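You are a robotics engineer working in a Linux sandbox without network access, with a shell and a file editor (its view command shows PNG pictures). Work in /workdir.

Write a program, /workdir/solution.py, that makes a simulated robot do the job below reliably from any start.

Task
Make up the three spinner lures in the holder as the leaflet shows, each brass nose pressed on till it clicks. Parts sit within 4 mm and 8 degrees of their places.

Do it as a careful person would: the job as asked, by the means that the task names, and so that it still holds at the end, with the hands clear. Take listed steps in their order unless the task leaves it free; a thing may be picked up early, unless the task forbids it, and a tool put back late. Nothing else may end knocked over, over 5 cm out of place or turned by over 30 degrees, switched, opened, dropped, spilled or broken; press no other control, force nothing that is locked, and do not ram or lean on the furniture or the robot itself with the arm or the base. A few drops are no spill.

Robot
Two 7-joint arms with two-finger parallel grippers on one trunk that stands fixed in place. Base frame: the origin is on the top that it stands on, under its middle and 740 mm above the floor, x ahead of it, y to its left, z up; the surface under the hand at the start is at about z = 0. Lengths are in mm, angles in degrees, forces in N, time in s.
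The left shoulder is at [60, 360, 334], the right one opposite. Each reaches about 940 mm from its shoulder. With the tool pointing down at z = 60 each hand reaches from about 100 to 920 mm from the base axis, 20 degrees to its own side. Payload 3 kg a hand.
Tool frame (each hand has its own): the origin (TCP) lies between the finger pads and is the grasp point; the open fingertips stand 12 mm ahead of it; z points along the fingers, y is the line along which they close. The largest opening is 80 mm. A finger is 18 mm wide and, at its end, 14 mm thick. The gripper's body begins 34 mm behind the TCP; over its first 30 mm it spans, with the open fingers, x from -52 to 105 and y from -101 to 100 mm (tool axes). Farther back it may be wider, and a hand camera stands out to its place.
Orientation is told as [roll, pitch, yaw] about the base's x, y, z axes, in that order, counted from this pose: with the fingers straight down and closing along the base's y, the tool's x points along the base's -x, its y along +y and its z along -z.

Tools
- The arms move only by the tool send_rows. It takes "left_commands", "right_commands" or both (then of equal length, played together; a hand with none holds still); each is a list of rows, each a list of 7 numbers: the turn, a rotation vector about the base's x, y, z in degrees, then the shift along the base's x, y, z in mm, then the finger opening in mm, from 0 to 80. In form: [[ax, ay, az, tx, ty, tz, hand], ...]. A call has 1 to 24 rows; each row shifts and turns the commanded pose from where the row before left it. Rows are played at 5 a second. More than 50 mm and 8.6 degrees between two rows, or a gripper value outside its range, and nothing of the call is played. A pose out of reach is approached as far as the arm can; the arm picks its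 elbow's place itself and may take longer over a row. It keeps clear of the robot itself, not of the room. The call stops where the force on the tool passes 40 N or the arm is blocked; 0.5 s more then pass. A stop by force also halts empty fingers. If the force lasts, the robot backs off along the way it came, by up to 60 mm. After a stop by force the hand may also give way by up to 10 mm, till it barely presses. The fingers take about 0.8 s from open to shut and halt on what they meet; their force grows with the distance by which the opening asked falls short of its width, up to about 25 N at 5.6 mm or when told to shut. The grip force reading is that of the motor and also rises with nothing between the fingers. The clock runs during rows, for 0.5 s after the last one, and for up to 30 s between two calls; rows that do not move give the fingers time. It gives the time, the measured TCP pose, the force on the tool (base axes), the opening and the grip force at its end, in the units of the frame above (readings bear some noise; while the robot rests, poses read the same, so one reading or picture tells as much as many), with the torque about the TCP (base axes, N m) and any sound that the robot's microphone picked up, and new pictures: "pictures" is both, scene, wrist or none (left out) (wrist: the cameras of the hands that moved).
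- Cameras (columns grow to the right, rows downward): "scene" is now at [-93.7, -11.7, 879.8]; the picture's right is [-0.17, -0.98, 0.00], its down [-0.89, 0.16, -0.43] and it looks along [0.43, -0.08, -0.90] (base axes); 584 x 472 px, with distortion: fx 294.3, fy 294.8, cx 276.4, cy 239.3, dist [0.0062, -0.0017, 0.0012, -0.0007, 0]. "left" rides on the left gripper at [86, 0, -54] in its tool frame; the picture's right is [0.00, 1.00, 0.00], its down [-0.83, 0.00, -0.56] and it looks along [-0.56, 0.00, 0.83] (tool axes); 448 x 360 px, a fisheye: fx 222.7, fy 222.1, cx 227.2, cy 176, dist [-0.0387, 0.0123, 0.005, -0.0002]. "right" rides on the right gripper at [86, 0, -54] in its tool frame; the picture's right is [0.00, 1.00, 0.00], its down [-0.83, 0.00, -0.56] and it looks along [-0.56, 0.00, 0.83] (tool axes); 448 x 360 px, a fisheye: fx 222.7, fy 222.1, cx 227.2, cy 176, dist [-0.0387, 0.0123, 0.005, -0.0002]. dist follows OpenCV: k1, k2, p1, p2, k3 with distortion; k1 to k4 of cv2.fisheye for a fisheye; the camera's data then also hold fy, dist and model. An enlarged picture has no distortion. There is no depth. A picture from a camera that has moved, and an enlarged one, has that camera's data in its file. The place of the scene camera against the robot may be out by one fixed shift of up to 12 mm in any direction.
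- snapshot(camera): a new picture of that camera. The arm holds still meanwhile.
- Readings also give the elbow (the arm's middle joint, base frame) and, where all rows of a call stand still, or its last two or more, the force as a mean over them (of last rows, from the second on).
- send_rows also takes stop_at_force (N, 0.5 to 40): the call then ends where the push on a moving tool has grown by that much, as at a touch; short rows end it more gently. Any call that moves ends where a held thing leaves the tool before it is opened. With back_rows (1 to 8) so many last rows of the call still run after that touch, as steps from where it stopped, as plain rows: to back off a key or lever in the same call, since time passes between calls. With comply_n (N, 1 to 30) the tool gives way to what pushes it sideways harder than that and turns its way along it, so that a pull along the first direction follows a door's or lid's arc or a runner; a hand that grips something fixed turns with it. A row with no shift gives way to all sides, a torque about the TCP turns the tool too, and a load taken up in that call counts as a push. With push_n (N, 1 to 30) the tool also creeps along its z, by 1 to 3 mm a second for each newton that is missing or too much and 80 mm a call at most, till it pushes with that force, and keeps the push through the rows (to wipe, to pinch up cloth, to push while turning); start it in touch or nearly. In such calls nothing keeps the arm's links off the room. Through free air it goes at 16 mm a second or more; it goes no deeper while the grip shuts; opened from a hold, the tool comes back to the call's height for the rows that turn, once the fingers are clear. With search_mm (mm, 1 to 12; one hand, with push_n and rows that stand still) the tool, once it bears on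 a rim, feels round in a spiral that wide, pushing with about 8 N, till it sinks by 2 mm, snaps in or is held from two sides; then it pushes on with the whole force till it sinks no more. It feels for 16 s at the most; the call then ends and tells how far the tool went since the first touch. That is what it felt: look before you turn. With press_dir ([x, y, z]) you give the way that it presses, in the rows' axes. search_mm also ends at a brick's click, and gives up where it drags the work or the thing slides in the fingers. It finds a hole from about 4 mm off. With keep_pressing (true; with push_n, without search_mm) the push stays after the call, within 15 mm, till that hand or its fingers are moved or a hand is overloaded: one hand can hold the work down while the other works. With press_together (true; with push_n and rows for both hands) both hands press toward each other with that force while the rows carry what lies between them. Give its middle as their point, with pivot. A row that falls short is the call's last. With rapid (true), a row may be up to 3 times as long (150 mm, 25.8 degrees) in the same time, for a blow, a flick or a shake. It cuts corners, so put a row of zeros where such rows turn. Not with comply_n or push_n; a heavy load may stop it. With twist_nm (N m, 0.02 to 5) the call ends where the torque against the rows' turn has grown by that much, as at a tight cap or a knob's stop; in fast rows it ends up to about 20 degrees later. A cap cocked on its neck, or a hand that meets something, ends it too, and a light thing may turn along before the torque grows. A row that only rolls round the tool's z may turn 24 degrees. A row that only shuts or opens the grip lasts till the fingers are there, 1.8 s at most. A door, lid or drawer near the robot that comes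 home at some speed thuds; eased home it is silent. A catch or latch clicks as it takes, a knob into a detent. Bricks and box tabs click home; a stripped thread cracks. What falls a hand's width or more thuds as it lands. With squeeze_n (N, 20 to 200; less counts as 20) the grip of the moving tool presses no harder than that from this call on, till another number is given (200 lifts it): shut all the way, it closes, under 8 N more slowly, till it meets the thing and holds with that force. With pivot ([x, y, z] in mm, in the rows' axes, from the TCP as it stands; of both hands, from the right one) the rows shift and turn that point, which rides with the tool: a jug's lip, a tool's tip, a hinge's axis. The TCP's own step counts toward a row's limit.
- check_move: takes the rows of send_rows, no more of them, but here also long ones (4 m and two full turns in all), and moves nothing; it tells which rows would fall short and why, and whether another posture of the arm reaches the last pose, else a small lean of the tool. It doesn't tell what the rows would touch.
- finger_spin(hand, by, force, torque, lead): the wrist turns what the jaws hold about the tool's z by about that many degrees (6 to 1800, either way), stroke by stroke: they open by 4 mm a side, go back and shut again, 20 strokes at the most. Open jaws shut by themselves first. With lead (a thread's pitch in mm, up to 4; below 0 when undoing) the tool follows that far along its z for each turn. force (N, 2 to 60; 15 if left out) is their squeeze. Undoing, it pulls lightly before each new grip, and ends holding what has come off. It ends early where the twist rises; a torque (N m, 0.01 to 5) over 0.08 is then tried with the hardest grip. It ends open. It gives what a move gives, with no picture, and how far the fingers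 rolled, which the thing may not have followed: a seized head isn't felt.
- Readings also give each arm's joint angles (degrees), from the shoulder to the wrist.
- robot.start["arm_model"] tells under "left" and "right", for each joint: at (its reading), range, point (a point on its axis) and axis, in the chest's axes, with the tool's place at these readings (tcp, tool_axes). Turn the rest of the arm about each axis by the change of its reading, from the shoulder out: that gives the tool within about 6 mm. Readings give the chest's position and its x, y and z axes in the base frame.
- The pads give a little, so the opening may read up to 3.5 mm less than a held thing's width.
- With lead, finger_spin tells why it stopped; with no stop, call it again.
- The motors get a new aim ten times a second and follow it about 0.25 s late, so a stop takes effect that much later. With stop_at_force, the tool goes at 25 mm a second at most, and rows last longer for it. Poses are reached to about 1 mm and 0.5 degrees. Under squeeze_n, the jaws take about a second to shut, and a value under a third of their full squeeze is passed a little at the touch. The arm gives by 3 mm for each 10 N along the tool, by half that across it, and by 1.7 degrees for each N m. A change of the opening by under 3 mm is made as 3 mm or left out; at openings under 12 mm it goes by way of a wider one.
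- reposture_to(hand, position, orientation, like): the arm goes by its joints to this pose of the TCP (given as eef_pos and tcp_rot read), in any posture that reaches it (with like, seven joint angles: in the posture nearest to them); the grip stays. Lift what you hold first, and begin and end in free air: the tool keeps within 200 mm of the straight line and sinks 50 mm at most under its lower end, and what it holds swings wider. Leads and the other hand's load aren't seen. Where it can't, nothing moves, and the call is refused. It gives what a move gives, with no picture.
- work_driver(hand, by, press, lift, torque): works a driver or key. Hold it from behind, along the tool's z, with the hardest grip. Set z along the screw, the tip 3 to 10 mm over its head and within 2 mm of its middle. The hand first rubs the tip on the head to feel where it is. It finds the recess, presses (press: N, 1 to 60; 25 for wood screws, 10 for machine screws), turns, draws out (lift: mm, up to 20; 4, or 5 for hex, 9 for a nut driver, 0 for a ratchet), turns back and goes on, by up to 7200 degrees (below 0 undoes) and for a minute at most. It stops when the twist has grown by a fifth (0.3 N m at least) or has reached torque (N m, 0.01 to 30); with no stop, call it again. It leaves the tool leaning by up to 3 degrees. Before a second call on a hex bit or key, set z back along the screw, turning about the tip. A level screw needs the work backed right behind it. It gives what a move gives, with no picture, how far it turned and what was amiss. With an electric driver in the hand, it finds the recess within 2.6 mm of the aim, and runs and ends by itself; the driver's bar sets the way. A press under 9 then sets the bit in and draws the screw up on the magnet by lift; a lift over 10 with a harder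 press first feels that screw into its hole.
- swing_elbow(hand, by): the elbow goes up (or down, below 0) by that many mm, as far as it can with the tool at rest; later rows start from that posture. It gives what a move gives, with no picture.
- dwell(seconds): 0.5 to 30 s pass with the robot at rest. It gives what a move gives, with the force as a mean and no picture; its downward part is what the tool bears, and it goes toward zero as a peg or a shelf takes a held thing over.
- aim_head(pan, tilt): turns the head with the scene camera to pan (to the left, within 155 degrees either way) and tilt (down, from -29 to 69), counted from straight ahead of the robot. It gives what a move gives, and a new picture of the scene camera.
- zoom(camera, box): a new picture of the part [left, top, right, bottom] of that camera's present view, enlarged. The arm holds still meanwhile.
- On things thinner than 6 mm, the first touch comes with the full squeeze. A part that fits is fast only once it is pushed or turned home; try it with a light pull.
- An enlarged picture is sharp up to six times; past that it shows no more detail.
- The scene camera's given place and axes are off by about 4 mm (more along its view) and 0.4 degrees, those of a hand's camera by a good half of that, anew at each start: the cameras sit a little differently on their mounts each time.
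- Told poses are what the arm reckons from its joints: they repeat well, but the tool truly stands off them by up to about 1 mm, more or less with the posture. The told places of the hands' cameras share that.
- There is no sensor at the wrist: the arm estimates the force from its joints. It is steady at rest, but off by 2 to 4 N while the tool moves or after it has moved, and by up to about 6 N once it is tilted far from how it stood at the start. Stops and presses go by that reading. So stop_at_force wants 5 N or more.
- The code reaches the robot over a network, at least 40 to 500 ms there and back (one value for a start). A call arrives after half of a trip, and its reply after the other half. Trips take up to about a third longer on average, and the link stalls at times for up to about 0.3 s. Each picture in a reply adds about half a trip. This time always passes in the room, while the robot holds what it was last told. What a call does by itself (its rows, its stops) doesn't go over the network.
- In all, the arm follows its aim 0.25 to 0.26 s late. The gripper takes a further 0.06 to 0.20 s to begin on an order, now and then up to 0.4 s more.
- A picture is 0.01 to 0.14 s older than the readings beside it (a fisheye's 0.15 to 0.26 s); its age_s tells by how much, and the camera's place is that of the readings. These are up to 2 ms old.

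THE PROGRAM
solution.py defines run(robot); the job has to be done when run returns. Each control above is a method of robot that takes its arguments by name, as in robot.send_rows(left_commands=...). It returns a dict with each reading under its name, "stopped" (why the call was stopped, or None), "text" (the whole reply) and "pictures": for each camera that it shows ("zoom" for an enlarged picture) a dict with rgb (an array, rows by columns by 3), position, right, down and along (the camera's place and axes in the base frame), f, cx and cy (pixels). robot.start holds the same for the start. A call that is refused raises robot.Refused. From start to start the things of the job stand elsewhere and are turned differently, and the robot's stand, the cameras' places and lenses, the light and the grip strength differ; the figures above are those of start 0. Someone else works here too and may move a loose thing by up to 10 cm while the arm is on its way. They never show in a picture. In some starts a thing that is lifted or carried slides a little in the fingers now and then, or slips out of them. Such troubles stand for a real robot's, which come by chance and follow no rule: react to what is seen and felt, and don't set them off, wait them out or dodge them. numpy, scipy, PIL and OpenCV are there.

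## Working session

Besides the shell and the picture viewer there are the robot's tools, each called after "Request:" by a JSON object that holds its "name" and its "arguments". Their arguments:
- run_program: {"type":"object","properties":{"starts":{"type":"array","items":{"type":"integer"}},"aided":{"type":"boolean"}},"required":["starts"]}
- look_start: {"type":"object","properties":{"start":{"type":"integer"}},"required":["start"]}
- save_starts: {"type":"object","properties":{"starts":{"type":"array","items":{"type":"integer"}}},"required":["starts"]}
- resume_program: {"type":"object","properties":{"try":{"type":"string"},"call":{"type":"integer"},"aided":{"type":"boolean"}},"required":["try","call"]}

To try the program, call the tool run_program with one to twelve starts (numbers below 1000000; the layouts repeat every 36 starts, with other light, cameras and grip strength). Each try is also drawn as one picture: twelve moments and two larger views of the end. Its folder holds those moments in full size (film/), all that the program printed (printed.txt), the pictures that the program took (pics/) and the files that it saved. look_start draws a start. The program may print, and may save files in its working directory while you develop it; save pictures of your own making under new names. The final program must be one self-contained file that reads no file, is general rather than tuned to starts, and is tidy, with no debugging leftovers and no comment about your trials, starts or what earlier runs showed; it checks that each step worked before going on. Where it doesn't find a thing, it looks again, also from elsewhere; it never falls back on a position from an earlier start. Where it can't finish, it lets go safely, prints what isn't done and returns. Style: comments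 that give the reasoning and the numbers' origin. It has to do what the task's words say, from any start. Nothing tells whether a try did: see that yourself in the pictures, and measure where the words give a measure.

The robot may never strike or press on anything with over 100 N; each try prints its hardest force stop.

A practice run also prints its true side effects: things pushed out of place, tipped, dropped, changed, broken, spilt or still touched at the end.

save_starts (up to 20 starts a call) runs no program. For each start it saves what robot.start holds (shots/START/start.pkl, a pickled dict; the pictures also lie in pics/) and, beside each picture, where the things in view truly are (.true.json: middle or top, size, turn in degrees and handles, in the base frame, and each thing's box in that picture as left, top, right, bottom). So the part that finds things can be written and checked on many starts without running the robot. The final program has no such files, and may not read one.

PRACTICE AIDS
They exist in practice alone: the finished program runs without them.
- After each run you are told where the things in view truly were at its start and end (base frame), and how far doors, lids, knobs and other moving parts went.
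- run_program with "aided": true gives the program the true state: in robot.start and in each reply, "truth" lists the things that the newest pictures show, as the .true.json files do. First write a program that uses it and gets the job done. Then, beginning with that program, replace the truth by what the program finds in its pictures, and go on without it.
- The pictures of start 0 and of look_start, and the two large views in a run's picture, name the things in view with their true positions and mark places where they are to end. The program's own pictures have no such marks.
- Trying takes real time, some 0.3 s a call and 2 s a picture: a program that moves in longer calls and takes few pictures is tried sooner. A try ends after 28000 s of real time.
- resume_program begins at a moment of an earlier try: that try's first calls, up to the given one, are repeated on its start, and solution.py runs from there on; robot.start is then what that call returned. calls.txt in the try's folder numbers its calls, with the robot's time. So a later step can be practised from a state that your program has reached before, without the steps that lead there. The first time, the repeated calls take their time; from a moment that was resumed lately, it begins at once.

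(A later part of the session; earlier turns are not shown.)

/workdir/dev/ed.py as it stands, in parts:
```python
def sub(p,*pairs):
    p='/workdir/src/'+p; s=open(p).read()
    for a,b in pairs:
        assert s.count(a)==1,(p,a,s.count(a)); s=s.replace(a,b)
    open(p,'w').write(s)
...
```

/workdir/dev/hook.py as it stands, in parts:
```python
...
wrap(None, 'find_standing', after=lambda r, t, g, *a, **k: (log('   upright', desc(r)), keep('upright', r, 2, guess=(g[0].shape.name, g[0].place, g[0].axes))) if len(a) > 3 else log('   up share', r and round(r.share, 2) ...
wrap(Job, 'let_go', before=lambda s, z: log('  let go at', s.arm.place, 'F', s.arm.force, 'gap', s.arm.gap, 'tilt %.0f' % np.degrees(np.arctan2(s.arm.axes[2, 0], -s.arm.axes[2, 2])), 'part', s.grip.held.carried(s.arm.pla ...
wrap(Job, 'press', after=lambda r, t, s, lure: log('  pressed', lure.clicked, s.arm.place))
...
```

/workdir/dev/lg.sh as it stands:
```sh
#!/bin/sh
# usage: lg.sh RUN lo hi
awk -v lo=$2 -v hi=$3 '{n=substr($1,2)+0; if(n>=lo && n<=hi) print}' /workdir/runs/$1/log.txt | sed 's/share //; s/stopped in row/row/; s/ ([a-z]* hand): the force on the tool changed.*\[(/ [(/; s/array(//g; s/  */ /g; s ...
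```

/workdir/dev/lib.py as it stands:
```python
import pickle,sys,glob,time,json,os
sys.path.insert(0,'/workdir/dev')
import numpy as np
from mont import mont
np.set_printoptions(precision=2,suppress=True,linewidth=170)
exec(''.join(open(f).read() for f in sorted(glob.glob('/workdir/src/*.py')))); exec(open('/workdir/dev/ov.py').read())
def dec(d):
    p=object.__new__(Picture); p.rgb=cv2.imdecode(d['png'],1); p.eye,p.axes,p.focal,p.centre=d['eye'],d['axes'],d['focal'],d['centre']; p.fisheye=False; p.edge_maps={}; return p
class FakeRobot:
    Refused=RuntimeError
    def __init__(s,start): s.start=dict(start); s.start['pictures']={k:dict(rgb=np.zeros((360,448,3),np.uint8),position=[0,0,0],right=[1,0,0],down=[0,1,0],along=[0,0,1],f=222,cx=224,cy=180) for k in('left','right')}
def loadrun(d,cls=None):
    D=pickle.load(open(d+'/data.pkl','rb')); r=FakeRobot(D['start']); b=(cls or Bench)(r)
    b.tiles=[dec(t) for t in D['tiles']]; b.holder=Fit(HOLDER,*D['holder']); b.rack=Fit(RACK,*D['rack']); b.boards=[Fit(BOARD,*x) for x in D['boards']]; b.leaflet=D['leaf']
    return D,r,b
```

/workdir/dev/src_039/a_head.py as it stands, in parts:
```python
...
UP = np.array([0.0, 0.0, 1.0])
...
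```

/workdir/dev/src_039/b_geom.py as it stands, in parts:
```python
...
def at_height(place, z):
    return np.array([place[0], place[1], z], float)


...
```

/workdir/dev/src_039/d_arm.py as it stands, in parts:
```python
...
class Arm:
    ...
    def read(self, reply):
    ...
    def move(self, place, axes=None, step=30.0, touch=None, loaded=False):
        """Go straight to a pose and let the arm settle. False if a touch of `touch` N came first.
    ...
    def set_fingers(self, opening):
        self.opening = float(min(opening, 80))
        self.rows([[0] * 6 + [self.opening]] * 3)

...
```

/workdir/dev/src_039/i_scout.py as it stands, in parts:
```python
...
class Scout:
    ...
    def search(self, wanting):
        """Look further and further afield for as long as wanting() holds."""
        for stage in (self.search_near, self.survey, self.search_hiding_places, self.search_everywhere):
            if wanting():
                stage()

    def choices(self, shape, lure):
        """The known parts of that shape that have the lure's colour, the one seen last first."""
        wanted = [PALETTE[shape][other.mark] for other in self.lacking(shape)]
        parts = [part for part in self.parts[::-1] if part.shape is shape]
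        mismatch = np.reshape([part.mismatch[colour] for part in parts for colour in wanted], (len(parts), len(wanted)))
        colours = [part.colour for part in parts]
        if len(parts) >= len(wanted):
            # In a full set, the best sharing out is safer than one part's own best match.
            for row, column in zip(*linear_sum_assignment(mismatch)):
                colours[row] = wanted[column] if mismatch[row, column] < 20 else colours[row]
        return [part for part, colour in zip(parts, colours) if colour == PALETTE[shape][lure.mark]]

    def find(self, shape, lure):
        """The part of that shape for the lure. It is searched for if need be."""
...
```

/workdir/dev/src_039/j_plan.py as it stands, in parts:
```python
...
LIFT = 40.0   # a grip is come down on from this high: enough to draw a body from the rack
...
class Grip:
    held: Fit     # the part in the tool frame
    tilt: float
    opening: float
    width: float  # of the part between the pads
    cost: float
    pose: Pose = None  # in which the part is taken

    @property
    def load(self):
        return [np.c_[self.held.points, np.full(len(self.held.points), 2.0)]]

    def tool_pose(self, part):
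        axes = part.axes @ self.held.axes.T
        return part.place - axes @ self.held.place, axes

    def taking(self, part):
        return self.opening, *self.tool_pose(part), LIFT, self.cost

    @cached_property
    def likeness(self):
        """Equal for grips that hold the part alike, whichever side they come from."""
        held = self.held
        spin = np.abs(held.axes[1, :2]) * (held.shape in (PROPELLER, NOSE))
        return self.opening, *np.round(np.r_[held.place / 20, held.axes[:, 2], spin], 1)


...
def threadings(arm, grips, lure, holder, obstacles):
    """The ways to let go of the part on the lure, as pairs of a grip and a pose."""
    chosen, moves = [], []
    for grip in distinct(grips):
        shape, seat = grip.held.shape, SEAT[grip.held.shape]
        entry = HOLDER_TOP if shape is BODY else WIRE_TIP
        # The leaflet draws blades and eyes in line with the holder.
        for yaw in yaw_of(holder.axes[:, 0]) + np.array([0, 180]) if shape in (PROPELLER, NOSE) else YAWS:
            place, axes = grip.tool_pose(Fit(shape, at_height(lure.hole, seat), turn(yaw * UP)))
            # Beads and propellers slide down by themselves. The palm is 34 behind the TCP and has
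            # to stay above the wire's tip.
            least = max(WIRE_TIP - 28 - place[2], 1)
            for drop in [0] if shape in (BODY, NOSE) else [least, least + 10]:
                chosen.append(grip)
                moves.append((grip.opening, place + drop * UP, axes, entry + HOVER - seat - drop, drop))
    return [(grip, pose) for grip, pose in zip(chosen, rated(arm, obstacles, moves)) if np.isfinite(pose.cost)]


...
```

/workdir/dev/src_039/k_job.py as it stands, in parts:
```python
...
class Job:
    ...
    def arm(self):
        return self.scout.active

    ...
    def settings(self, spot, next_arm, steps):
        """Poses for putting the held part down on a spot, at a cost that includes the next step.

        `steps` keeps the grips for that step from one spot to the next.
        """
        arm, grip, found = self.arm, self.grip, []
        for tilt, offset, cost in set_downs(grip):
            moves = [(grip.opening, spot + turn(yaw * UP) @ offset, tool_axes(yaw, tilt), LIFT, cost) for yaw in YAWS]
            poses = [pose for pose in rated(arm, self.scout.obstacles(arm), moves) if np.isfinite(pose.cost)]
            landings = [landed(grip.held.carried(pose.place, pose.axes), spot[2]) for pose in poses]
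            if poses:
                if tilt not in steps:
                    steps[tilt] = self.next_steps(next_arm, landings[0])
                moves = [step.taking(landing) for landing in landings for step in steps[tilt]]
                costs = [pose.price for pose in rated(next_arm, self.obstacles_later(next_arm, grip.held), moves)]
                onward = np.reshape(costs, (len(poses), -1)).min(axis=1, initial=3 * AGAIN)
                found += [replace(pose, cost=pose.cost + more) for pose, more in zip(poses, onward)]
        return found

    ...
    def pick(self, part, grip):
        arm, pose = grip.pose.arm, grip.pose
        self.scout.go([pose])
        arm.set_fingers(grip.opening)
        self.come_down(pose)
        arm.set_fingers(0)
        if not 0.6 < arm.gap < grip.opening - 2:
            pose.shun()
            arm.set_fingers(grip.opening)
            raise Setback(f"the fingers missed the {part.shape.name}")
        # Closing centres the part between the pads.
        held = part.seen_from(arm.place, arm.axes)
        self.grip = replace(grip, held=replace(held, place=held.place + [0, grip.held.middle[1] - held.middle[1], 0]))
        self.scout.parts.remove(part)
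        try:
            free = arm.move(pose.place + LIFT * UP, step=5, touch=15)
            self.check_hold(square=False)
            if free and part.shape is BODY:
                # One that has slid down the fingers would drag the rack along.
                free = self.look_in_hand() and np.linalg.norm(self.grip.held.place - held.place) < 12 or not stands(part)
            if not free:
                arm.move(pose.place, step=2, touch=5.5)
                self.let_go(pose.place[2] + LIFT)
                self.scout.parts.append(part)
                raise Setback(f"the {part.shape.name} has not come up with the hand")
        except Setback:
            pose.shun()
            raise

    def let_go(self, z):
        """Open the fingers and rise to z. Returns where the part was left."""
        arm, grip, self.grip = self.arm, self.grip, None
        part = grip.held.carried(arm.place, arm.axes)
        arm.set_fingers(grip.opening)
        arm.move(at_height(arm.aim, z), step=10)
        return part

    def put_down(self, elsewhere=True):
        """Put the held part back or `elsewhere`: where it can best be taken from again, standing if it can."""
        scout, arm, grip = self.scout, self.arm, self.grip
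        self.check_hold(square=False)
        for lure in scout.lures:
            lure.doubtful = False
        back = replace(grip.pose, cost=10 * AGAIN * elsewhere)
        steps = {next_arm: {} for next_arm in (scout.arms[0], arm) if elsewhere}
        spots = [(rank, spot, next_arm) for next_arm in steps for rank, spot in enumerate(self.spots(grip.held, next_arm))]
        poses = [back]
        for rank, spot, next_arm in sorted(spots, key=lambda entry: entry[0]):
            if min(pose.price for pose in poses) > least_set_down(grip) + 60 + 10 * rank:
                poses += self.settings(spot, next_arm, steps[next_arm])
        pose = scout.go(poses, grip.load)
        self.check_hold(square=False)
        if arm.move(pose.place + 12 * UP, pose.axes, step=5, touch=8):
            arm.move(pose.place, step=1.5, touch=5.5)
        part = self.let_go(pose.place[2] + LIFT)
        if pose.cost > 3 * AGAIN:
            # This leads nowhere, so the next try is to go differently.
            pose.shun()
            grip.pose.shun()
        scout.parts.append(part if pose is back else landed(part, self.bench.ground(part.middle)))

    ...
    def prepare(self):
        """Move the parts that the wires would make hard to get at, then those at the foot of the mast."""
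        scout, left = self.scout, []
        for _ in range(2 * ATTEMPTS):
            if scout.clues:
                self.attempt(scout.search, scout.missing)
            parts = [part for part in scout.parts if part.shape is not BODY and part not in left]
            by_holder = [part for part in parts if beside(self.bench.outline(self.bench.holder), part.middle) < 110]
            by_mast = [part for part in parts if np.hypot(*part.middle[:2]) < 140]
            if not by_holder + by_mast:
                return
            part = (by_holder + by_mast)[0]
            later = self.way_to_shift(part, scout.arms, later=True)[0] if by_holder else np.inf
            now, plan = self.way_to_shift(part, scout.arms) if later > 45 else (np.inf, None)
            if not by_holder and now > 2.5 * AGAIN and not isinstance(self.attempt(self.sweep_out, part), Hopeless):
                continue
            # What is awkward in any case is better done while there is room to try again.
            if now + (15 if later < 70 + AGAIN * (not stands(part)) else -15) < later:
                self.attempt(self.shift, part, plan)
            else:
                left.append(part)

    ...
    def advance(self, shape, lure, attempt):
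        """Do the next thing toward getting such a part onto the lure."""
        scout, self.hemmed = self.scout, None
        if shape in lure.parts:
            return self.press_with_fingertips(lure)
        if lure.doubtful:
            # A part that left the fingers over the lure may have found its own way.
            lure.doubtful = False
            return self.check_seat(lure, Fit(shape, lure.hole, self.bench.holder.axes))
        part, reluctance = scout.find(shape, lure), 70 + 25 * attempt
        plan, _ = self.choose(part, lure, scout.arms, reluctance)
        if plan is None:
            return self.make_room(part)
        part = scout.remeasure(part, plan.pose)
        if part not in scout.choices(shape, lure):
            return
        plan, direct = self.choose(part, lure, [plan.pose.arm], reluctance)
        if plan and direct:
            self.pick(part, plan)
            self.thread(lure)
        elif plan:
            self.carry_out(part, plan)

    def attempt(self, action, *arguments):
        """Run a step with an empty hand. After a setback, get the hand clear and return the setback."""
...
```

```bash
cd /workdir && dev/lg.sh 039_start326 623 645 230; echo ......; dev/lg.sh 039_start326 707 830 210;
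```

```text
[623 1017s] upright black small bead 0.68 at [389.73 262.53 70.05] tilt 0.5 yaw 46 | ('small black bead', [0.77, -0.5 , -0.45]), 0)
[623 1017s] PRINT yellow lure: black small bead in place
[623 1017s] shift? small bead [194.49 266.66 5.5 ] 71 Grip 2s
[623 1017s] choose True (24.8, 'right cost 79 room 7.2 yaw -210 tilt 0 at [194.49 266.66 13.5 ] q [78 39 0 105 -0 35 -72.]') 3s
[629 1029s] inspect right nw [-51 326.] white small bead 0.91 at [194.95 266.01 0 ] tilt 0 yaw -1 | ('small white bead', [-0.05, 0.01, -0.5 ]), 0) 1s
[629 1029s] shift? small bead [194.95 266.01 5.5 ] 68 Grip 1s
[629 1029s] choose True (24.8, 'right cost 77 room 7.9 yaw -210 tilt 0 at [194.95 266.01 13.5 ] q [78 39 0 106 -0 35 -72.]') 1s
[629 1029s] pick small bead 24.8 right cost 77 room 7.9 yaw -210 tilt 0 at [194.95 266.01 13.5 ] q [78 39 0 106 -0 35 -72.]
[630 1032s] travel: the right arm refuses the way [71 26 4 120 21 26 -63.] [78 39 0 106 -0 35 -72.]
[630 1032s] PRINT no arm finds a way there
[631 1035s] shift? small bead [194.95 266.01 5.5 ] 68 Grip 1s
[631 1035s] choose True (24.8, 'right cost 82 room 6 yaw -225 tilt 0 at [194.95 266.01 13.5 ] q [78 39 0 106 -0 35 -57.]') 2s
[636 1041s] inspect right nw [-50 326.] white small bead 0.93 at [194.94 265.6 0 ] tilt 0 yaw -1 | ('small white bead', [-0.06, -0.4 , -0.5 ]), 0) 1s
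[636 1041s] shift? small bead [194.94 265.6 5.5 ] 68 Grip 1s
[636 1041s] choose True (24.8, 'right cost 81 room 6.3 yaw -225 tilt -0 at [194.94 265.6 13.5 ] q [78 39 0 106 -0 35 -57.]') 1s
[636 1041s] pick small bead 24.8 right cost 81 room 6.3 yaw -225 tilt -0 at [194.94 265.6 13.5 ] q [78 39 0 106 -0 35 -57.]
[638 1045s] travel: the right arm refuses the way [75 20 0 112 -0 48 -60.] [78 39 0 106 -0 35 -57.]
[638 1045s] PRINT no arm finds a way there
[638 1045s] shift? small bead [194.94 265.6 5.5 ] 68 Grip 2s
[638 1045s] choose True (18.8, 'right cost 118 room 3 yaw -225 tilt -12 at [192.11 268.43 15.11] q [79 38 -1 109 23 28 -77.]') 2s
[644 1056s] inspect right nw [-50 326.] white small bead 0.98 at [195 265.87 0 ] tilt 0 yaw -1 | ('small white bead', [0 , -0.13, -0.5 ]), 0) 1s
[644 1056s] shift? small bead [195 265.87 5.5 ] 68 Grip 1s
[644 1056s] choose True (18.8, 'right cost 118 room 3.1 yaw -225 tilt -12 at [192.17 268.7 15.11] q [79 38 -1 109 23 28 -77.]') 1s
[644 1056s] pick small bead 18.8 right cost 118 room 3.1 yaw -225 tilt -12 at [192.17 268.7 15.11] q [79 38 -1 109 23 28 -77.]
......
[707 1162s] upright yellow small bead 0.68 at [303.89 177.23 71.5 ] tilt 2.9 yaw -90 | ('small yellow bead', [-0.25, 0.47, 1 ]), 0)
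[707 1162s] PRINT blue lure: yellow small bead in place
[707 1162s] shift? nose [541.18 496.34 6.34] 111 Grip 1s
[707 1162s] choose False (24.7, 'left cost 11 room 15 yaw -249 tilt 0 at [541.57 495.31 13.5 ] q [-15 23 -0 136 1 20 95.]') 1s
[714 1172s] inspect left nw [32 734.] brass nose 0.83 at [537.45 505.95 6.35] tilt 90 yaw -159 | ('brass nose', [-0.74, 0.41, -0.65]), 90) 1s
[714 1172s] shift? nose [541.18 496.24 6.35] 111 Grip 0s
[714 1172s] choose False (24.7, 'left cost 11 room 15 yaw -249 tilt 0 at [541.57 495.21 13.5 ] q [-15 23 -0 136 1 20 95.]') 1s
[714 1172s] pick nose 24.7 left cost 11 room 15 yaw -249 tilt 0 at [541.57 495.21 13.5 ] q [-15 23 -0 136 1 20 95.]
[722 1188s] gap 12.5 held [-11 -0.02 7.63]
[727 1202s] let go at [530.8 509.5 14.7] F [-0.6 -0.8 -1.1] gap 12.5 tilt 0 part [523.07 501.68 7.07] tilt 90
[729 1206s] shift? nose [530.41 509.05 6.35] 33 Grip 1s
[729 1206s] choose False (24.7, 'left cost 16 room 15 yaw -135 tilt -30 at [531.19 509.83 16.39] q [-21 32 0 116 13 61 -166.]') 1s
[734 1212s] inspect left nw [15 735.] brass nose 0.78 at [522.81 501.95 6.35] tilt 90 yaw -45 | ('brass nose', [-0.74, 0.49, 0.35]), 90) 1s
[734 1212s] shift? nose [530.13 509.34 6.35] 33 Grip 0s
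[734 1212s] choose False (24.7, 'left cost 16 room 15 yaw -135 tilt -30 at [530.9 510.13 16.39] q [-21 32 0 116 13 61 -166.]') 0s
[734 1212s] pick nose 24.7 left cost 16 room 15 yaw -135 tilt -30 at [530.9 510.13 16.39] q [-21 32 0 116 13 61 -166.]
[742 1227s] gap 12.1 held [-4.48 0.03 14.15]
[742 1227s] travel: no clear way for the left arm [-23 32 2 116 12 60 -165.] [77 18 0 144 -46 57 -19.]
[747 1239s] stopped: row 8 (left hand): the held thing left the tool; the commanded pose is now the [('left', [224.1, 45.1, 41.0], [-0.5, -0.3, 0.1])]
[747 1239s] PRINT the part has slipped from the fingers
[748 1241s] shift? nose [480.18 47.32 6.35] 169 Grip 1s
[748 1241s] choose False (np.float64(30.849999999999998), 'right cost 69 room 13.4 yaw -194 tilt 36 at [479.43 44.39 20.3 ] q [48 31 -0 121 -76 32 -50.]') 1s
[759 1260s] inspect right nw [306 373.] brass nose 0.78 at [482.8 57.47 6.33] tilt 90 yaw 164 | ('brass nose', [-0.79, -0.46, -0.67]), 90) 1s
[759 1260s] shift? nose [480.02 47.45 6.33] 168 Grip 1s
[759 1260s] choose False (np.float64(30.849999999999998), 'right cost 68 room 15 yaw -196 tilt 36 at [479.21 44.54 20.3 ] q [48 31 -0 121 -75 33 -50.]') 1s
[759 1260s] pick nose 30.849999999999998 right cost 68 room 15 yaw -196 tilt 36 at [479.21 44.54 20.3 ] q [48 31 -0 121 -75 33 -50.]
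[767 1276s] gap 26.1 held [-9.47 -13.42 11.4 ]
[770 1282s] stopped: row 7 [('right', [241.7, 33.0, 49.2], [0.7, 0.4, 2.8])]
[770 1282s] let go at [241.7 33 49.2] F [0.7 0.4 2.8] gap 26.1 tilt 36 part [251.85 24.19 34.39] tilt 90
[772 1286s] shift? nose [244.5 31.55 18.33] 36 Grip 2s
[772 1286s] choose False (24.7, 'right cost 24 room 15 yaw -225 tilt 50 at [241.31 34.74 28.11] q [80 27 -0 128 -44 66 -22.]') 2s
[777 1292s] inspect right nw [151 195.] brass nose 0.72 at [247.04 22.06 18.34] tilt 90 yaw -119 | ('brass nose', [0.27, -0.49, 0.34]), 90) 1s
[777 1292s] shift? nose [237.92 27.06 18.34] 41 Grip 1s
[777 1292s] choose False (24.7, 'right cost 23 room 15 yaw -209 tilt 45 at [235.1 28.6 28.35] q [79 21 -0 138 -56 54 -25.]') 1s
[777 1292s] pick nose 24.7 right cost 23 room 15 yaw -209 tilt 45 at [235.1 28.6 28.35] q [79 21 -0 138 -56 54 -25.]
[785 1311s] gap 12.1 held [2.86 0 16.38]
[789 1322s] let go at [250 26.1 29.8] F [-0.5 -0.7 -0.7] gap 12.1 tilt -30 part [245.87 30.09 14.19] tilt 15
[791 1326s] choose True (24.7, 'right cost 11 room 15 yaw 60 tilt 12 at [244 32.01 27.11] q [65 17 -0 141 2 34 3.]') 0s
[797 1335s] inspect right nw [150 195.] brass nose 0.84 at [246.42 29.85 12 ] tilt 0 yaw 65 | ('brass nose', [0.42, -0.15, -0.57]), 0) 1s
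[797 1335s] choose True (24.7, 'right cost 11 room 15 yaw 60 tilt 12 at [246.42 29.85 27.11] q [65 17 -0 142 2 34 3.]') 0s
[797 1335s] pick nose 24.7 right cost 11 room 15 yaw 60 tilt 12 at [246.42 29.85 27.11] q [65 17 -0 142 2 34 3.]
[800 1341s] stopped: row 8 [('right', [246.8, 31.1, 38.2], [1.1, 1.8, 1.1])]
[800 1341s] PRINT the right hand met something on its way down
[801 1343s] choose True (24.7, 'left cost 18 room 13.9 yaw 45 tilt 24 at [246.42 29.85 28.12] q [60 10 -0 154 69 25 39.]') 0s
[812 1360s] inspect left nw [153 195.] brass nose 0.89 at [246.11 29.93 12 ] tilt 0 yaw 65 | ('brass nose', [0.11, -0.07, -0.57]), 0) 1s
[812 1360s] choose True (24.7, 'left cost 18 room 14.1 yaw 45 tilt 24 at [246.11 29.93 28.12] q [60 10 -0 154 69 25 39.]') 0s
[812 1360s] pick nose 24.7 left cost 18 room 14.1 yaw 45 tilt 24 at [246.11 29.93 28.12] q [60 10 -0 154 69 25 39.]
[815 1366s] stopped: row 8 [('left', [247.7, 31.0, 38.4], [-1.0, -0.2, -1.3])]
[815 1366s] PRINT the left hand met something on its way down
[816 1368s] choose True (24.7, 'left cost 12 room 13.7 yaw -45 tilt 12 at [246.11 29.93 27.11] q [61 11 -0 152 7 29 9.]') 0s
[822 1376s] inspect left nw [153 195.] brass nose 0.79 at [246.52 29.9 12 ] tilt 0 yaw 61 | ('brass nose', [0.52, -0.1 , -0.57]), 0) 1s
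[822 1376s] choose True (24.7, 'left cost 12 room 13.4 yaw -45 tilt 12 at [246.52 29.9 27.11] q [60 11 -0 152 6 29 9.]') 0s
[822 1376s] pick nose 24.7 left cost 12 room 13.4 yaw -45 tilt 12 at [246.52 29.9 27.11] q [60 11 -0 152 6 29 9.]
[830 1392s] gap 12.1 held [-2.84 -0 14.12]
```

```bash
cd /workdir && dev/lg.sh 039_start324 184 740 170 | awk 'NR<=20 || (NR>55 && NR<105)'
```

```text
[184 294s] inspect left nw [322 142.] gold propeller 0.83 at [328.9 127.38 0 ] tilt 0 yaw -158 | ('gold propeller', [-0.1 , 0.38, 0 ]), 0) 3s
[184 294s] shift? big bead [203.01 -142.95 7 ] later 9 Grip 2s
[184 294s] shift? propeller [361.61 -307.21 5 ] later 60 Grip 1s
[184 294s] shift? propeller [361.61 -307.21 5 ] 42 Grip 1s
[184 294s] PRINT moving the gold propeller to where there is more room
[191 311s] inspect left nw [38 473.] gold propeller 0.83 at [361.36 -307.1 0 ] tilt 0 yaw 104 | ('gold propeller', [0.36, -0.1 , 0 ]), 0) 2s
[191 311s] shift? propeller [361.36 -307.1 5 ] 43 Grip 1s
[191 311s] pick propeller 14.8 left cost 43 room 5.3 yaw -76 tilt -0 at [363.11 -313.88 13.5 ] q [66 55 -0 76 0 49 -10.]
[197 325s] gap 10.4 held [7.07 0.02 13.21]
[203 336s] stopped: row 10 [('left', [251.2, -32.3, 26.1], [1.4, 0.1, 0.1])]
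[203 336s] let go at [251.2 -32.3 26.1] F [1.4 0.1 0.1] gap 10.4 tilt 0 part [244.13 -32.24 12.89] tilt 0
[210 344s] inspect left nw [150 195.] None 1s
[210 344s] PRINT the propeller is no longer where it was
[211 347s] SWEEP 1
[219 357s] inspect left nw [128 341.] None 3s
[224 366s] inspect left nw [141 383.] None 3s
[224 366s] SURVEY
[236 375s] HIDING ['propeller']
[236 375s] SWEEP 6
[244 389s] inspect left nw [114 137.] None 1s
[544 896s] inspect left nw [201 65.] None 2s
[549 903s] inspect left nw [186 52.] None 3s
[554 911s] inspect left nw [27 202.] None 3s
[564 930s] inspect right nw [242 326.] None 3s
[579 955s] inspect right nw [86 716.] None 3s
[584 964s] inspect right nw [206 716.] None 3s
[599 991s] inspect right nw [81 130.] None 2s
[603 1002s] travel: no clear way for the left arm [31 -42 1 135 0 87 -0.] [120 4 -0 134 -21 54 -46.]
[604 1003s] travel: no clear way for the right arm [-58 -10 -2 125 -0 65 0.] [131 -14 0 154 -19 54 -36.]
[605 1006s] travel: no clear way for the left arm [31 -42 1 135 0 87 -0.] [117 39 -0 87 -11 93 -14.]
[606 1007s] travel: no clear way for the right arm [-58 -10 -2 125 -0 65 0.] [142 8 -0 136 -25 71 -22.]
[607 1009s] travel: no clear way for the left arm [31 -42 1 135 0 87 -0.] [131 21 -0 117 -30 73 -32.]
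[608 1010s] travel: no clear way for the right arm [-58 -10 -2 125 -0 65 0.] [148 -14 8 165 -45 55 -35.]
[617 1024s] inspect left nw [284 131.] None 2s
[627 1042s] inspect right nw [197 726.] None 3s
[635 1056s] inspect right nw [96 720.] None 3s
[637 1062s] shift? propeller [441.79 -252.21 5 ] later 89 Grip 4s
[637 1062s] shift? propeller [441.79 -252.21 5 ] 59 Grip 2s
[637 1062s] PRINT moving the silver propeller to where there is more room
[647 1082s] inspect left nw [134 491.] silver propeller 0.79 at [441.65 -252.05 0 ] tilt 0 yaw -116 | ('silver propeller', [0.65, -0.05, 0 ]), 0) 2s
[647 1082s] shift? propeller [441.65 -252.05 5 ] 59 Grip 1s
[647 1082s] pick propeller 16.8 left cost 43 room 5.7 yaw 64 tilt 12 at [443.41 -248.46 15.11] q [61 49 -6 88 24 39 104.]
[651 1092s] stopped: row 6 [('left', [443.9, -249.4, 20.8], [0.9, 0.8, 1.6])]
[651 1092s] PRINT the left hand met something on its way down
[652 1094s] shift? small bead [477.02 -222.3 5.5 ] later 14 Grip 2s
[652 1094s] shift? propeller [441.65 -252.05 5 ] later 89 Grip 3s
[652 1094s] shift? propeller [441.65 -252.05 5 ] 76 Grip 4s
[652 1094s] PRINT moving the silver propeller to where there is more room
[663 1120s] inspect right nw [134 491.] silver propeller 0.76 at [442.37 -251.68 0 ] tilt 0 yaw -114 | ('silver propeller', [0.37, 0.32, 0 ]), 0) 2s
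[663 1120s] shift? propeller [442.37 -251.68 5 ] 79 Grip 2s
[663 1120s] pick propeller 16.8 right cost 39 room 5.4 yaw 66 tilt 12 at [443.98 -248.02 15.11] q [16 15 1 149 -22 26 -29.]
[669 1136s] gap 10.4 held [0.99 0 15.34]
[672 1143s] let go at [449.6 -423.8 15.1] F [-0.7 0.7 2.6] gap 10.4 tilt 12 part [445.55 -424.85 0.31] tilt 0
[680 1155s] inspect right nw [15 615.] silver propeller 0.80 at [444.99 -424.93 0 ] tilt 0 yaw 15 | ('silver propeller', [-1.01, 0.07, 0 ]), 0) 2s
[680 1155s] shift? small bead [47.76 -69.15 5.5 ] 91 Grip 2s
[680 1155s] PRINT moving the yellow small bead to where there is more room
[688 1170s] inspect right nw [-15 83.] yellow small bead 0.83 at [46.88 -69.15 0 ] tilt 0 yaw -2 | ('small yellow bead', [-0.12, -0.15, -0.5 ]), 0) 1s
[688 1170s] shift? small bead [46.88 -69.15 5.5 ] 91 Grip 1s
[688 1170s] pick small bead 16.8 right cost 91 room 2.4 yaw -240 tilt -24 at [50.38 -75.21 16.12] q [96 6 0 163 139 15 -162.]
[696 1186s] gap 11.6 held [0.17 0 17.19]
[699 1195s] let go at [238.1 -47.1 28 ] F [0.2 1 2.3] gap 11.6 tilt -24 part [233.24 -42.29 12.22] tilt 0
[706 1204s] inspect right nw [135 195.] yellow small bead 0.91 at [233.41 -42.79 12 ] tilt 0 yaw 0 | ('small yellow bead', [-0.59, 0.21, -0.5 ]), 0) 1s
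[706 1204s] shift? big bead [102.89 -70.33 7 ] 26 Grip 2s
[706 1204s] PRINT moving the orange big bead to where there is more room
[718 1228s] inspect left nw [23 122.] orange big bead 0.91 at [102.28 -70.1 0 ] tilt 0 yaw -0 | ('big orange bead', [-0.72, -0.1 , 0 ]), 0) 1s
[718 1228s] shift? big bead [102.28 -70.1 7 ] 26 Grip 1s
[718 1228s] pick big bead 27.6 left cost 19 room 10.5 yaw -255 tilt -30 at [102.28 -70.1 16.39] q [83 25 0 128 5 57 -176.]
[725 1243s] gap 9.7 held [7.73 -0 13.32]
[729 1255s] let go at [297.2 63.6 16.6] F [1.9 1.3 0.2] gap 9.7 tilt -30 part [297.25 63.64 1.2 ] tilt 0
```

```bash
cd /workdir && dev/lg.sh 039_start324 210 545 170 | grep -v "None" | head -20; echo ....; dev/lg.sh 039_start324 729 770 200; echo ....; dev/lg.sh 039_start324 1010 1081 200; cat dev/sv.py
```

```text
[210 344s] PRINT the propeller is no longer where it was
[211 347s] SWEEP 1
[224 366s] SURVEY
[236 375s] HIDING ['propeller']
[236 375s] SWEEP 6
[246 393s] travel: no clear way for the right arm [-58 -10 -3 125 -0 65 -0.] [74 17 0 147 -0 17 44.]
[473 775s] SWEEP 15
....
[729 1255s] let go at [297.2 63.6 16.6] F [1.9 1.3 0.2] gap 9.7 tilt -30 part [297.25 63.64 1.2 ] tilt 0
[736 1264s] inspect left nw [255 165.] None 1s
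[736 1264s] PRINT the big bead is no longer where it was
[737 1266s] SWEEP 1
[745 1277s] inspect left nw [258 160.] gold propeller 0.82 at [289.18 69.2 6.24] tilt 90 yaw 87 | ('gold propeller', [1.17, -0.09, 0.24]), 90) 4s
[750 1286s] inspect left nw [240 314.] None 4s
[750 1286s] SURVEY
[768 1312s] inspect left nw [21 80.] orange big bead 0.90 at [70.57 -42.28 0 ] tilt 0 yaw 2 | ('big orange bead', [0.57, -0.28, 0 ]), 0) 3s
[768 1312s] shift? big bead [70.57 -42.28 7 ] 113 Grip 2s
[768 1312s] PRINT moving the orange big bead to where there is more room
....
[1010 1735s] upright pink big bead 0.84 at [389.22 -262.28 47 ] tilt 0.3 yaw -105 | ('big pink bead', [0.23, -0.31, 1 ]), 0)
[1010 1735s] PRINT blue lure: pink big bead in place
[1010 1735s] shift? propeller [294.17 68.91 6.24] 165 Grip 2s
[1010 1735s] choose False (22, 'left cost 40 room 15 yaw 87 tilt 36 at [294.17 68.91 16.5 ] q [48 12 1 155 118 28 20.]') 2s
[1018 1750s] inspect left nw [257 159.] gold propeller 0.68 at [298.88 68.99 5.61] tilt 90 yaw 87 | ('gold propeller', [0.89, 0.26, -0.39]), 90) 2s
[1018 1750s] shift? propeller [293.89 69.26 5.61] 165 Grip 1s
[1018 1750s] choose False (22, 'left cost 40 room 15 yaw 87 tilt 36 at [293.89 69.26 16.5 ] q [48 11 1 155 118 28 20.]') 1s
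[1018 1750s] pick propeller 22 left cost 40 room 15 yaw 87 tilt 36 at [293.89 69.26 16.5 ] q [48 11 1 155 118 28 20.]
[1026 1767s] gap 9.9 held [-6.82 -5 8.76]
[1030 1780s] let go at [265.1 180.3 17.4] F [0 2.3 -1.3] gap 9.9 tilt 36 part [262.93 175.78 6.31] tilt 90
[1032 1783s] shift? propeller [265.43 180.11 5.61] 113 Grip 1s
[1032 1783s] choose False (54.6, 'left cost 76 room 14.8 yaw -120 tilt 50 at [263.73 177.16 16.11] q [62 14 0 157 -52 55 -10.]') 1s
[1037 1790s] inspect left nw [315 60.] gold propeller 0.64 at [267.93 184.6 6.64] tilt 90 yaw -29 | ('gold propeller', [0.51, 0.22, 0.64]), 90) 1s
[1037 1790s] shift? propeller [265.51 180.22 6.64] 108 Grip 1s
[1037 1790s] choose False (54.6, 'left cost 70 room 13.2 yaw -119 tilt 50 at [263.86 177.24 16.11] q [62 14 0 157 -51 56 -10.]') 1s
[1037 1790s] pick propeller 54.6 left cost 70 room 13.2 yaw -119 tilt 50 at [263.86 177.24 16.11] q [62 14 0 157 -51 56 -10.]
[1043 1804s] gap 42.2 held [-1.59 0.01 12.54]
[1048 1821s] let go at [235.7 137.8 16.4] F [1.7 2.6 -0.7] gap 42.2 tilt -30 part [243.33 137.79 6.33] tilt 10
[1050 1824s] choose True (22.8, 'left cost 39 room 15 yaw 80 tilt -12 at [244.2 137.79 15.11] q [44 4 4 168 -32 18 -200.]') 0s
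[1055 1830s] inspect left nw [270 75.] gold propeller 0.79 at [243.8 137.38 0 ] tilt 0 yaw 83 | ('gold propeller', [-0.2 , -0.62, 0 ]), 0) 2s
[1055 1830s] choose True (22.8, 'left cost 38 room 15 yaw 83 tilt -12 at [243.8 137.38 15.11] q [45 4 3 168 -30 19 -199.]') 0s
[1055 1830s] pick propeller 22.8 left cost 38 room 15 yaw 83 tilt -12 at [243.8 137.38 15.11] q [45 4 3 168 -30 19 -199.]
[1061 1844s] gap 10.6 held [3.21 -0.02 14.55]
[1068 1852s] up 0.85
[1068 1852s] entry [0.33 -0.23 72 ] left [66 30 0 107 5 54 -162.] tilt -12
[1070 1854s] in hand gold propeller 0.78 at [304.06 -177.37 108.54] tilt 1.2 yaw 149 | ('gold propeller', [1.13, -1.45, 0.54]), 1) moved [-0.16 0.21 -0.72] gap 10.4 fitted
[1075 1866s] stopped: row 16 [('left', [305.0, -176.5, 75.1], [0.6, 0.3, 0.5])]
[1075 1866s] let go at [305 -176.5 75.1] F [0.6 0.3 0.5] gap 10.3 tilt -11 part [304.93 -176.89 60.94] tilt 0
[1081 1873s] upright gold propeller 0.69 at [305.05 -176.99 60.34] tilt 0.5 yaw 135 | ('gold propeller', [0.09, -0 , 0.34]), 0)
[1081 1873s] PRINT yellow lure: gold propeller in place
[1081 1873s] choose True (22.8, 'right cost 16 room 15 yaw -165 tilt -12 at [444.99 -424.93 15.11] q [-13 14 4 149 -12 28 -193.]') 0s
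exec(open('/workdir/dev/lib.py').read())
SH={s.name:s for s in (BODY,BIG_BEAD,SMALL_BEAD,PROPELLER,NOSE)}
def load(d): return pickle.load(open(d+'/save.pkl','rb'))
def fit_of(e): return e['fit'] and Fit(SH[e['fit'][0]],e['fit'][1],e['fit'][2],e['fit'][3])
if __name__=='__main__':
    S=load(sys.argv[1]); lo,hi=int(sys.argv[2]),int(sys.argv[3]); kinds=sys.argv[4].split(',') if len(sys.argv)>4 else None
    ims=[]
    for e in S:
        if lo<=e['n']<=hi and (not kinds or e['kind'] in kinds):
            for p in e['pics']:
                p=dec(p); f=fit_of(e); im=overlay(p,[f] if f else []); cv2.putText(im,'%d %s'%(e['n'],e['kind']),(4,18),0,.6,(0,255,255),2); ims.append(im)
    mont(ims[:20],'/workdir/v/m.png',5 if len(ims)>8 else 4,.7 if len(ims)>8 else .85)
```

```bash
cd /workdir && rm -f v/m.png; python dev/sv.py runs/039_start324 190 225 inspect
```

```text
(no output)
```

View /workdir/v/m.png

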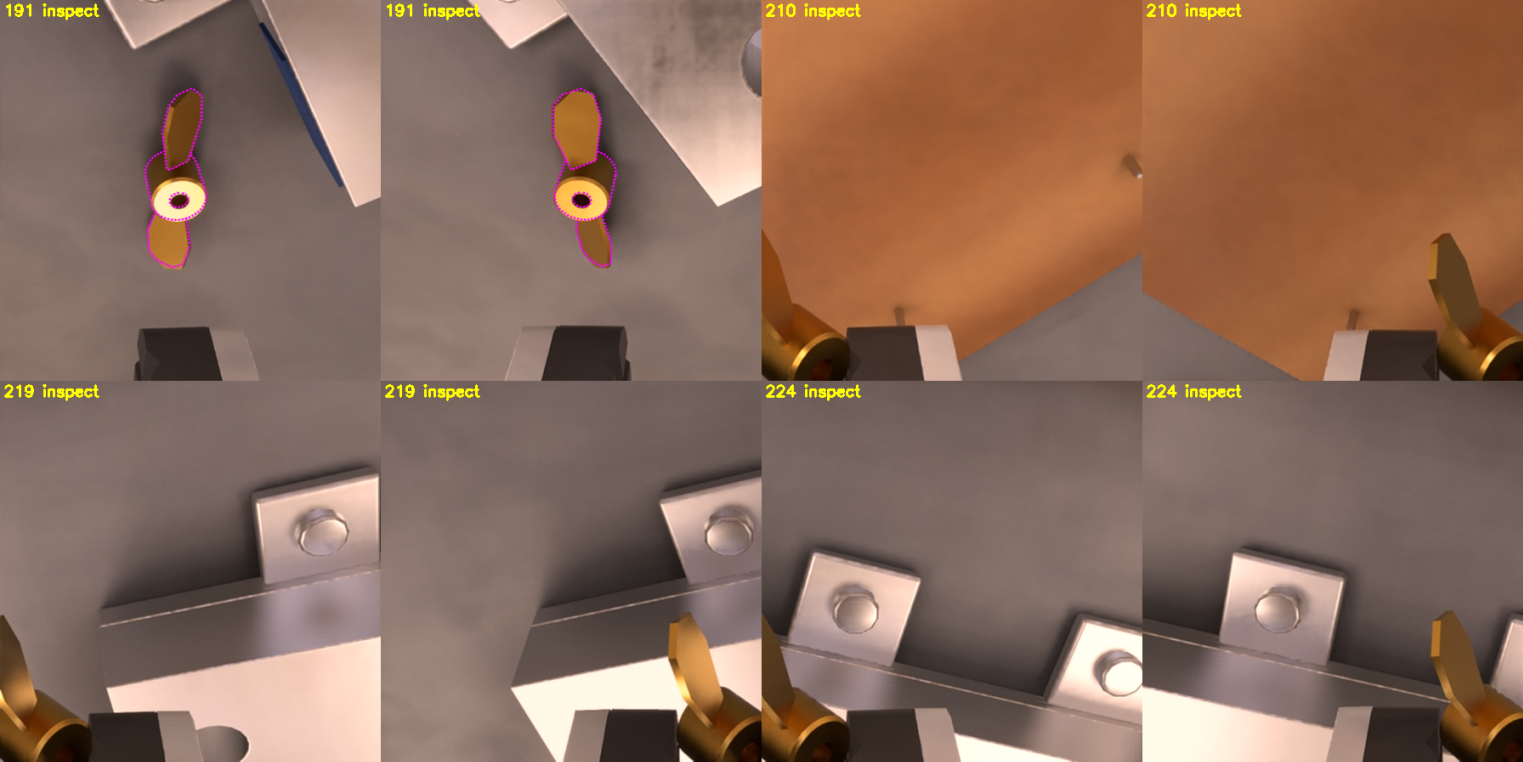

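```bash
cd /workdir && dev/lg.sh 039_start331 372 470 200; echo ....; dev/lg.sh 039_start326 469 560 200
```

```text
[372 689s] upright red big bead 0.81 at [302.8 -178.3 45.54] tilt 0.4 yaw 105 | ('big red bead', [-1.18, -0.26, -0.46]), 0)
[372 689s] PRINT yellow lure: red big bead in place
[372 689s] shift? big bead [257.41 -289.28 7.8 ] 125 Grip 2s
[372 689s] choose False (np.float64(28.662920386781234), 'right cost 103 room 9.6 yaw -72 tilt 50 at [258.46 -292.52 16.11] q [-8 8 -0 169 62 51 3.]') 2s
[379 704s] inspect right nw [-23 387.] orange big bead 0.66 at [261.24 -295.15 7.8 ] tilt 90 yaw 33 | ('big orange bead', [-0.56, 0.72, 0.8 ]), 90) 1s
[379 704s] shift? big bead [257.44 -289.28 7.8 ] 125 Grip 1s
[379 704s] choose False (np.float64(28.662029030550915), 'right cost 103 room 9.6 yaw -72 tilt 50 at [258.48 -292.52 16.11] q [-8 8 -0 169 62 51 3.]') 1s
[379 704s] pick big bead 28.662029030550915 right cost 103 room 9.6 yaw -72 tilt 50 at [258.48 -292.52 16.11] q [-8 8 -0 169 62 51 3.]
[379 704s] travel: no clear way for the right arm [8 -4 4 160 15 53 12.] [-8 8 -0 169 62 51 3.]
[379 704s] PRINT no arm finds a way there
[380 708s] shift? big bead [257.44 -289.28 7.8 ] 177 Grip 3s
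[380 708s] choose False (np.float64(20.0), 'left cost 70 room 4.5 yaw 33 tilt 24 at [254.08 -291.45 16.12] q [70 44 0 97 38 40 73.]') 3s
[390 730s] inspect left nw [-23 387.] orange big bead 0.84 at [253.74 -283.08 7.8 ] tilt 90 yaw -146 | ('big orange bead', [-0.35, 1.11, 0.8 ]), 90) 1s
[390 730s] shift? big bead [257.65 -288.89 7.8 ] 175 Grip 2s
[390 730s] choose False (np.float64(20.0), 'left cost 68 room 4.8 yaw 34 tilt 24 at [254.34 -291.12 16.12] q [70 44 0 98 39 39 73.]') 2s
[390 730s] pick big bead 20 left cost 68 room 4.8 yaw 34 tilt 24 at [254.34 -291.12 16.12] q [70 44 0 98 39 39 73.]
[398 748s] gap 13.7 held [-6.83 7 5.38]
[403 760s] let go at [283.8 -35.3 28.3] F [-1.4 -2 -2.5] gap 13.7 tilt 24 part [281.74 -27.47 20.62] tilt 90
[405 764s] shift? big bead [286.65 -32.46 19.8 ] 48 Grip 2s
[405 764s] choose False (27.6, 'left cost 16 room 14.3 yaw -225 tilt -30 at [286.65 -32.46 28.39] q [58 26 0 124 7 60 -173.]') 2s
[411 777s] inspect left nw [180 226.] orange big bead 0.85 at [280.66 -28.06 19.79] tilt 90 yaw -134 | ('big orange bead', [-1.28, 1.11, 0.79]), 90) 1s
[411 777s] shift? big bead [285.72 -32.89 19.79] 48 Grip 1s
[411 777s] choose False (27.6, 'left cost 16 room 15 yaw -224 tilt -30 at [285.72 -32.89 28.39] q [58 26 0 124 8 60 -172.]') 1s
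[411 777s] pick big bead 27.6 left cost 16 room 15 yaw -224 tilt -30 at [285.72 -32.89 28.39] q [58 26 0 124 8 60 -172.]
[419 796s] gap 14.1 held [-1.64 0.01 10.87]
[424 811s] let go at [322.7 91.7 16.4] F [-1.7 -2.3 -1.1] gap 14.1 tilt 50 part [319.06 85.4 8.15] tilt 10
[426 815s] choose True (27.6, 'left cost 11 room 15 yaw -45 tilt 12 at [318.45 84.34 15.11] q [47 13 -0 151 1 28 1.]') 0s
[432 824s] inspect left nw [285 166.] None 0s
[432 824s] PRINT the big bead is no longer where it was
[433 826s] SWEEP 1
[440 836s] inspect left nw [306 151.] orange big bead 0.94 at [328.48 109.07 4.93] tilt 53.7 yaw -179 | ('big orange bead', [-1.14, -0.4 , 1.08]), 53) 2s
[440 836s] shift? big bead [322.86 108.6 9.08] 38 Grip 2s
[440 836s] choose False (27.6, 'left cost 22 room 15 yaw -175 tilt 24 at [322.86 108.6 16.12] q [41 11 -1 155 -102 17 -35.]') 2s
[445 846s] inspect left nw [305 152.] orange big bead 0.96 at [328.25 109.38 4.87] tilt 53 yaw 179 | ('big orange bead', [-1.33, -0.02, 1.09]), 53) 1s
[445 846s] shift? big bead [322.67 108.98 9.09] 37 Grip 1s
[445 846s] choose False (27.6, 'left cost 23 room 15 yaw -176 tilt 24 at [322.67 108.98 16.12] q [41 11 -1 155 -103 17 -35.]') 1s
[445 846s] pick big bead 27.6 left cost 23 room 15 yaw -176 tilt 24 at [322.67 108.98 16.12] q [41 11 -1 155 -103 17 -35.]
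[453 864s] gap 14.1 held [0.86 -0.02 12.44]
[457 876s] let go at [323.3 107 16.6] F [-0.2 -1.9 -0.9] gap 14.1 tilt -29 part [318.25 105.68 5.27] tilt 0
[459 880s] choose True (27.6, 'left cost 10 room 15 yaw -225 tilt -12 at [318.21 105.65 15.11] q [44 11 0 154 -0 26 -180.]') 0s
[464 886s] inspect left nw [300 150.] orange big bead 0.97 at [317.64 105.52 0 ] tilt 0 yaw -1 | ('big orange bead', [-0.36, 0.52, 0 ]), 0) 1s
[464 886s] choose True (27.6, 'left cost 11 room 15 yaw -225 tilt -12 at [317.64 105.52 15.11] q [45 11 0 154 -0 26 -180.]') 0s
[464 886s] pick big bead 27.6 left cost 11 room 15 yaw -225 tilt -12 at [317.64 105.52 15.11] q [45 11 0 154 -0 26 -180.]
....
[469 757s] upright silver propeller 0.59 at [346.68 219.54 60.4 ] tilt 1.4 yaw -135 | ('silver propeller', [0.61, -0.56, 0.39]), 180)
[469 757s] PRINT green lure: silver propeller in place
[469 757s] shift? propeller [558.74 182.92 5 ] 42 Grip 1s
[469 757s] choose False (54.6, 'right cost 42 room 15 yaw -36 tilt 0 at [558.74 182.92 13.5 ] q [47 54 -0 77 0 49 83.]') 1s
[475 766s] inspect right nw [266 524.] gold propeller 0.82 at [559.4 182.25 0 ] tilt 0 yaw 54 | ('gold propeller', [0.4 , 0.25, 0 ]), 0) 2s
[475 766s] shift? propeller [559.4 182.25 5 ] 42 Grip 1s
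[475 766s] choose False (54.6, 'right cost 42 room 15 yaw -36 tilt 0 at [559.4 182.25 13.5 ] q [47 54 -0 77 0 49 83.]') 1s
[475 766s] pick propeller 54.6 right cost 42 room 15 yaw -36 tilt 0 at [559.4 182.25 13.5 ] q [47 54 -0 77 0 49 83.]
[483 782s] gap 42.5 held [-0.08 0 13.5 ]
[486 788s] stopped: stopped (right hand): the held thing left the tool; the commanded pose is now the measured [('right', [424.4, 157.1, 84.4], [0.8, -0.5, 0.9])]
[486 788s] travel: the part has slipped from the fingers [54 34 0 108 -0 37 18.] [64 15 0 149 -0 16 -70.]
[486 788s] PRINT the part has slipped from the fingers
[487 790s] SWEEP 1
[494 797s] inspect right nw [164 374.] gold propeller 0.78 at [379.29 149.23 0 ] tilt 0 yaw -174 | ('gold propeller', [0.29, -0.77, 0 ]), 180) 3s
[494 797s] shift? propeller [379.29 149.23 5 ] 124 Grip 1s
[494 797s] choose False (np.float64(29.412263722140395), 'left cost 124 room 5.1 yaw -204 tilt -30 at [379.29 149.23 20.19] q [32 19 0 138 5 53 -176.]') 1s
[504 818s] inspect left nw [163 374.] None 2s
[504 818s] PRINT the propeller is no longer where it was
[505 822s] SWEEP 1
[516 839s] inspect right nw [164 374.] gold propeller 0.78 at [379.49 149.19 0 ] tilt 0 yaw -174 | ('gold propeller', [0.49, -0.81, 0 ]), 180) 3s
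[516 839s] shift? propeller [379.49 149.19 5 ] 125 Grip 1s
[516 839s] choose False (np.float64(29.41226372214042), 'right cost 125 room 5.2 yaw -204 tilt -30 at [379.49 149.19 20.19] q [52 38 -0 107 39 51 -133.]') 2s
[523 855s] inspect right nw [163 374.] None 2s
[523 855s] PRINT the propeller is no longer where it was
[524 858s] SWEEP 1
[535 876s] inspect left nw [162 374.] gold propeller 0.78 at [378.46 149.98 0 ] tilt 0 yaw 6 | ('gold propeller', [-0.54, -0.02, 0 ]), 180) 4s
[535 876s] shift? propeller [378.46 149.98 5 ] 139 Grip 1s
[535 876s] choose False (np.float64(29.41226372214042), 'left cost 139 room 6.2 yaw -24 tilt 36 at [375.27 151.42 20.3 ] q [32 22 -0 134 5 60 3.]') 1s
[540 886s] inspect left nw [162 374.] gold propeller 0.80 at [378.79 149.99 0 ] tilt 0 yaw 5 | ('gold propeller', [-0.21, -0.01, 0 ]), 180) 2s
[540 886s] shift? propeller [378.79 149.99 5 ] 141 Grip 1s
[540 886s] choose False (np.float64(29.412263722140437), 'left cost 141 room 5.7 yaw -25 tilt 36 at [375.61 151.44 20.3 ] q [32 22 -0 134 5 60 3.]') 1s
[540 886s] pick propeller 29.412263722140437 left cost 141 room 5.7 yaw -25 tilt 36 at [375.61 151.44 20.3 ] q [32 22 -0 134 5 60 3.]
[548 902s] gap 9.8 held [-14.96 -0.01 14.6 ]
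[551 909s] let go at [347.6 98 21.3] F [0.1 -0.5 -1.2] gap 9.4 tilt 36 part [350.07 95.49 0.69] tilt 0
[553 913s] choose True (22.8, 'right cost 18 room 7.7 yaw -15 tilt 12 at [350.09 95.5 15.11] q [56 28 0 125 21 33 52.]') 0s
```

```bash
cd /workdir && python - <<'EOF'
exec(open('/workdir/dev/ed.py').read())
sub('j_plan.py',
('''    def tool_pose(self, part):''','''    @property
    def release(self):
        """The opening to let go with. A narrower one may leave the part wedged between the pads."""
        return max(self.opening, self.width + 12)

    def tool_pose(self, part):'''),
('return self.opening, *np.round(np.r_[held.place / 20','return self.release, *np.round(np.r_[held.place / 20'),
('moves.append((grip.opening, place + drop * UP','moves.append((grip.release, place + drop * UP'))
sub('k_job.py',
('moves = [(grip.opening, spot + turn','moves = [(grip.release, spot + turn'),
('self.let_go(pose.place[2] + LIFT)\n                self.scout.parts.append(part)','self.let_go(pose.place[2] + LIFT, cramped=True)\n                self.scout.parts.append(part)'),
('''    def let_go(self, z):
        """Open the fingers and rise to z. Returns where the part was left."""''','''    def let_go(self, z, cramped=False):
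        """Open the fingers and rise to z; if `cramped`, they open fully only there. Returns where the part was left."""'''),
('''        arm.set_fingers(grip.opening)
        arm.move(at_height(arm.aim, z), step=10)
''','''        arm.set_fingers(grip.opening if cramped else grip.release)
        arm.move(at_height(arm.aim, z), step=10)
        if arm.opening < grip.release:
            arm.set_fingers(grip.release)
'''),
('part = self.let_go(pose.place[2] + LIFT)','part = self.let_go(pose.place[2] + LIFT, cramped=pose is back)'),
('''            if scout.clues:
                self.attempt(scout.search, scout.missing)
''','''            self.attempt(scout.retrieve)
'''),
('''        part, reluctance = scout.find(shape, lure)''','''        scout.retrieve()
        part, reluctance = scout.find(shape, lure)'''))
sub('i_scout.py',
('''    def choices(self, shape, lure):''','''    def retrieve(self):
        """Find what has just gone missing, before a hand meets it unawares."""
        if self.clues:
            self.search(self.missing)

    def choices(self, shape, lure):'''))
EOF
sed -i "s/before=lambda s, z: log('  let go at'/before=lambda s, z, **k: log('  let go at'/" dev/hook.py
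grep -n "def attempt" -A8 src/k_job.py; ./mk.sh dev/hook.py
```

```text
476:    def attempt(self, action, *arguments):
477-        """Run a step with an empty hand. After a setback, get the hand clear and return the setback."""
478-        self.scout.count_bodies()
479-        try:
480-            if self.grip:
481-                self.put_down()
482-            action(*arguments)
483-        except self.setbacks as setback:
484-            print(setback)
```

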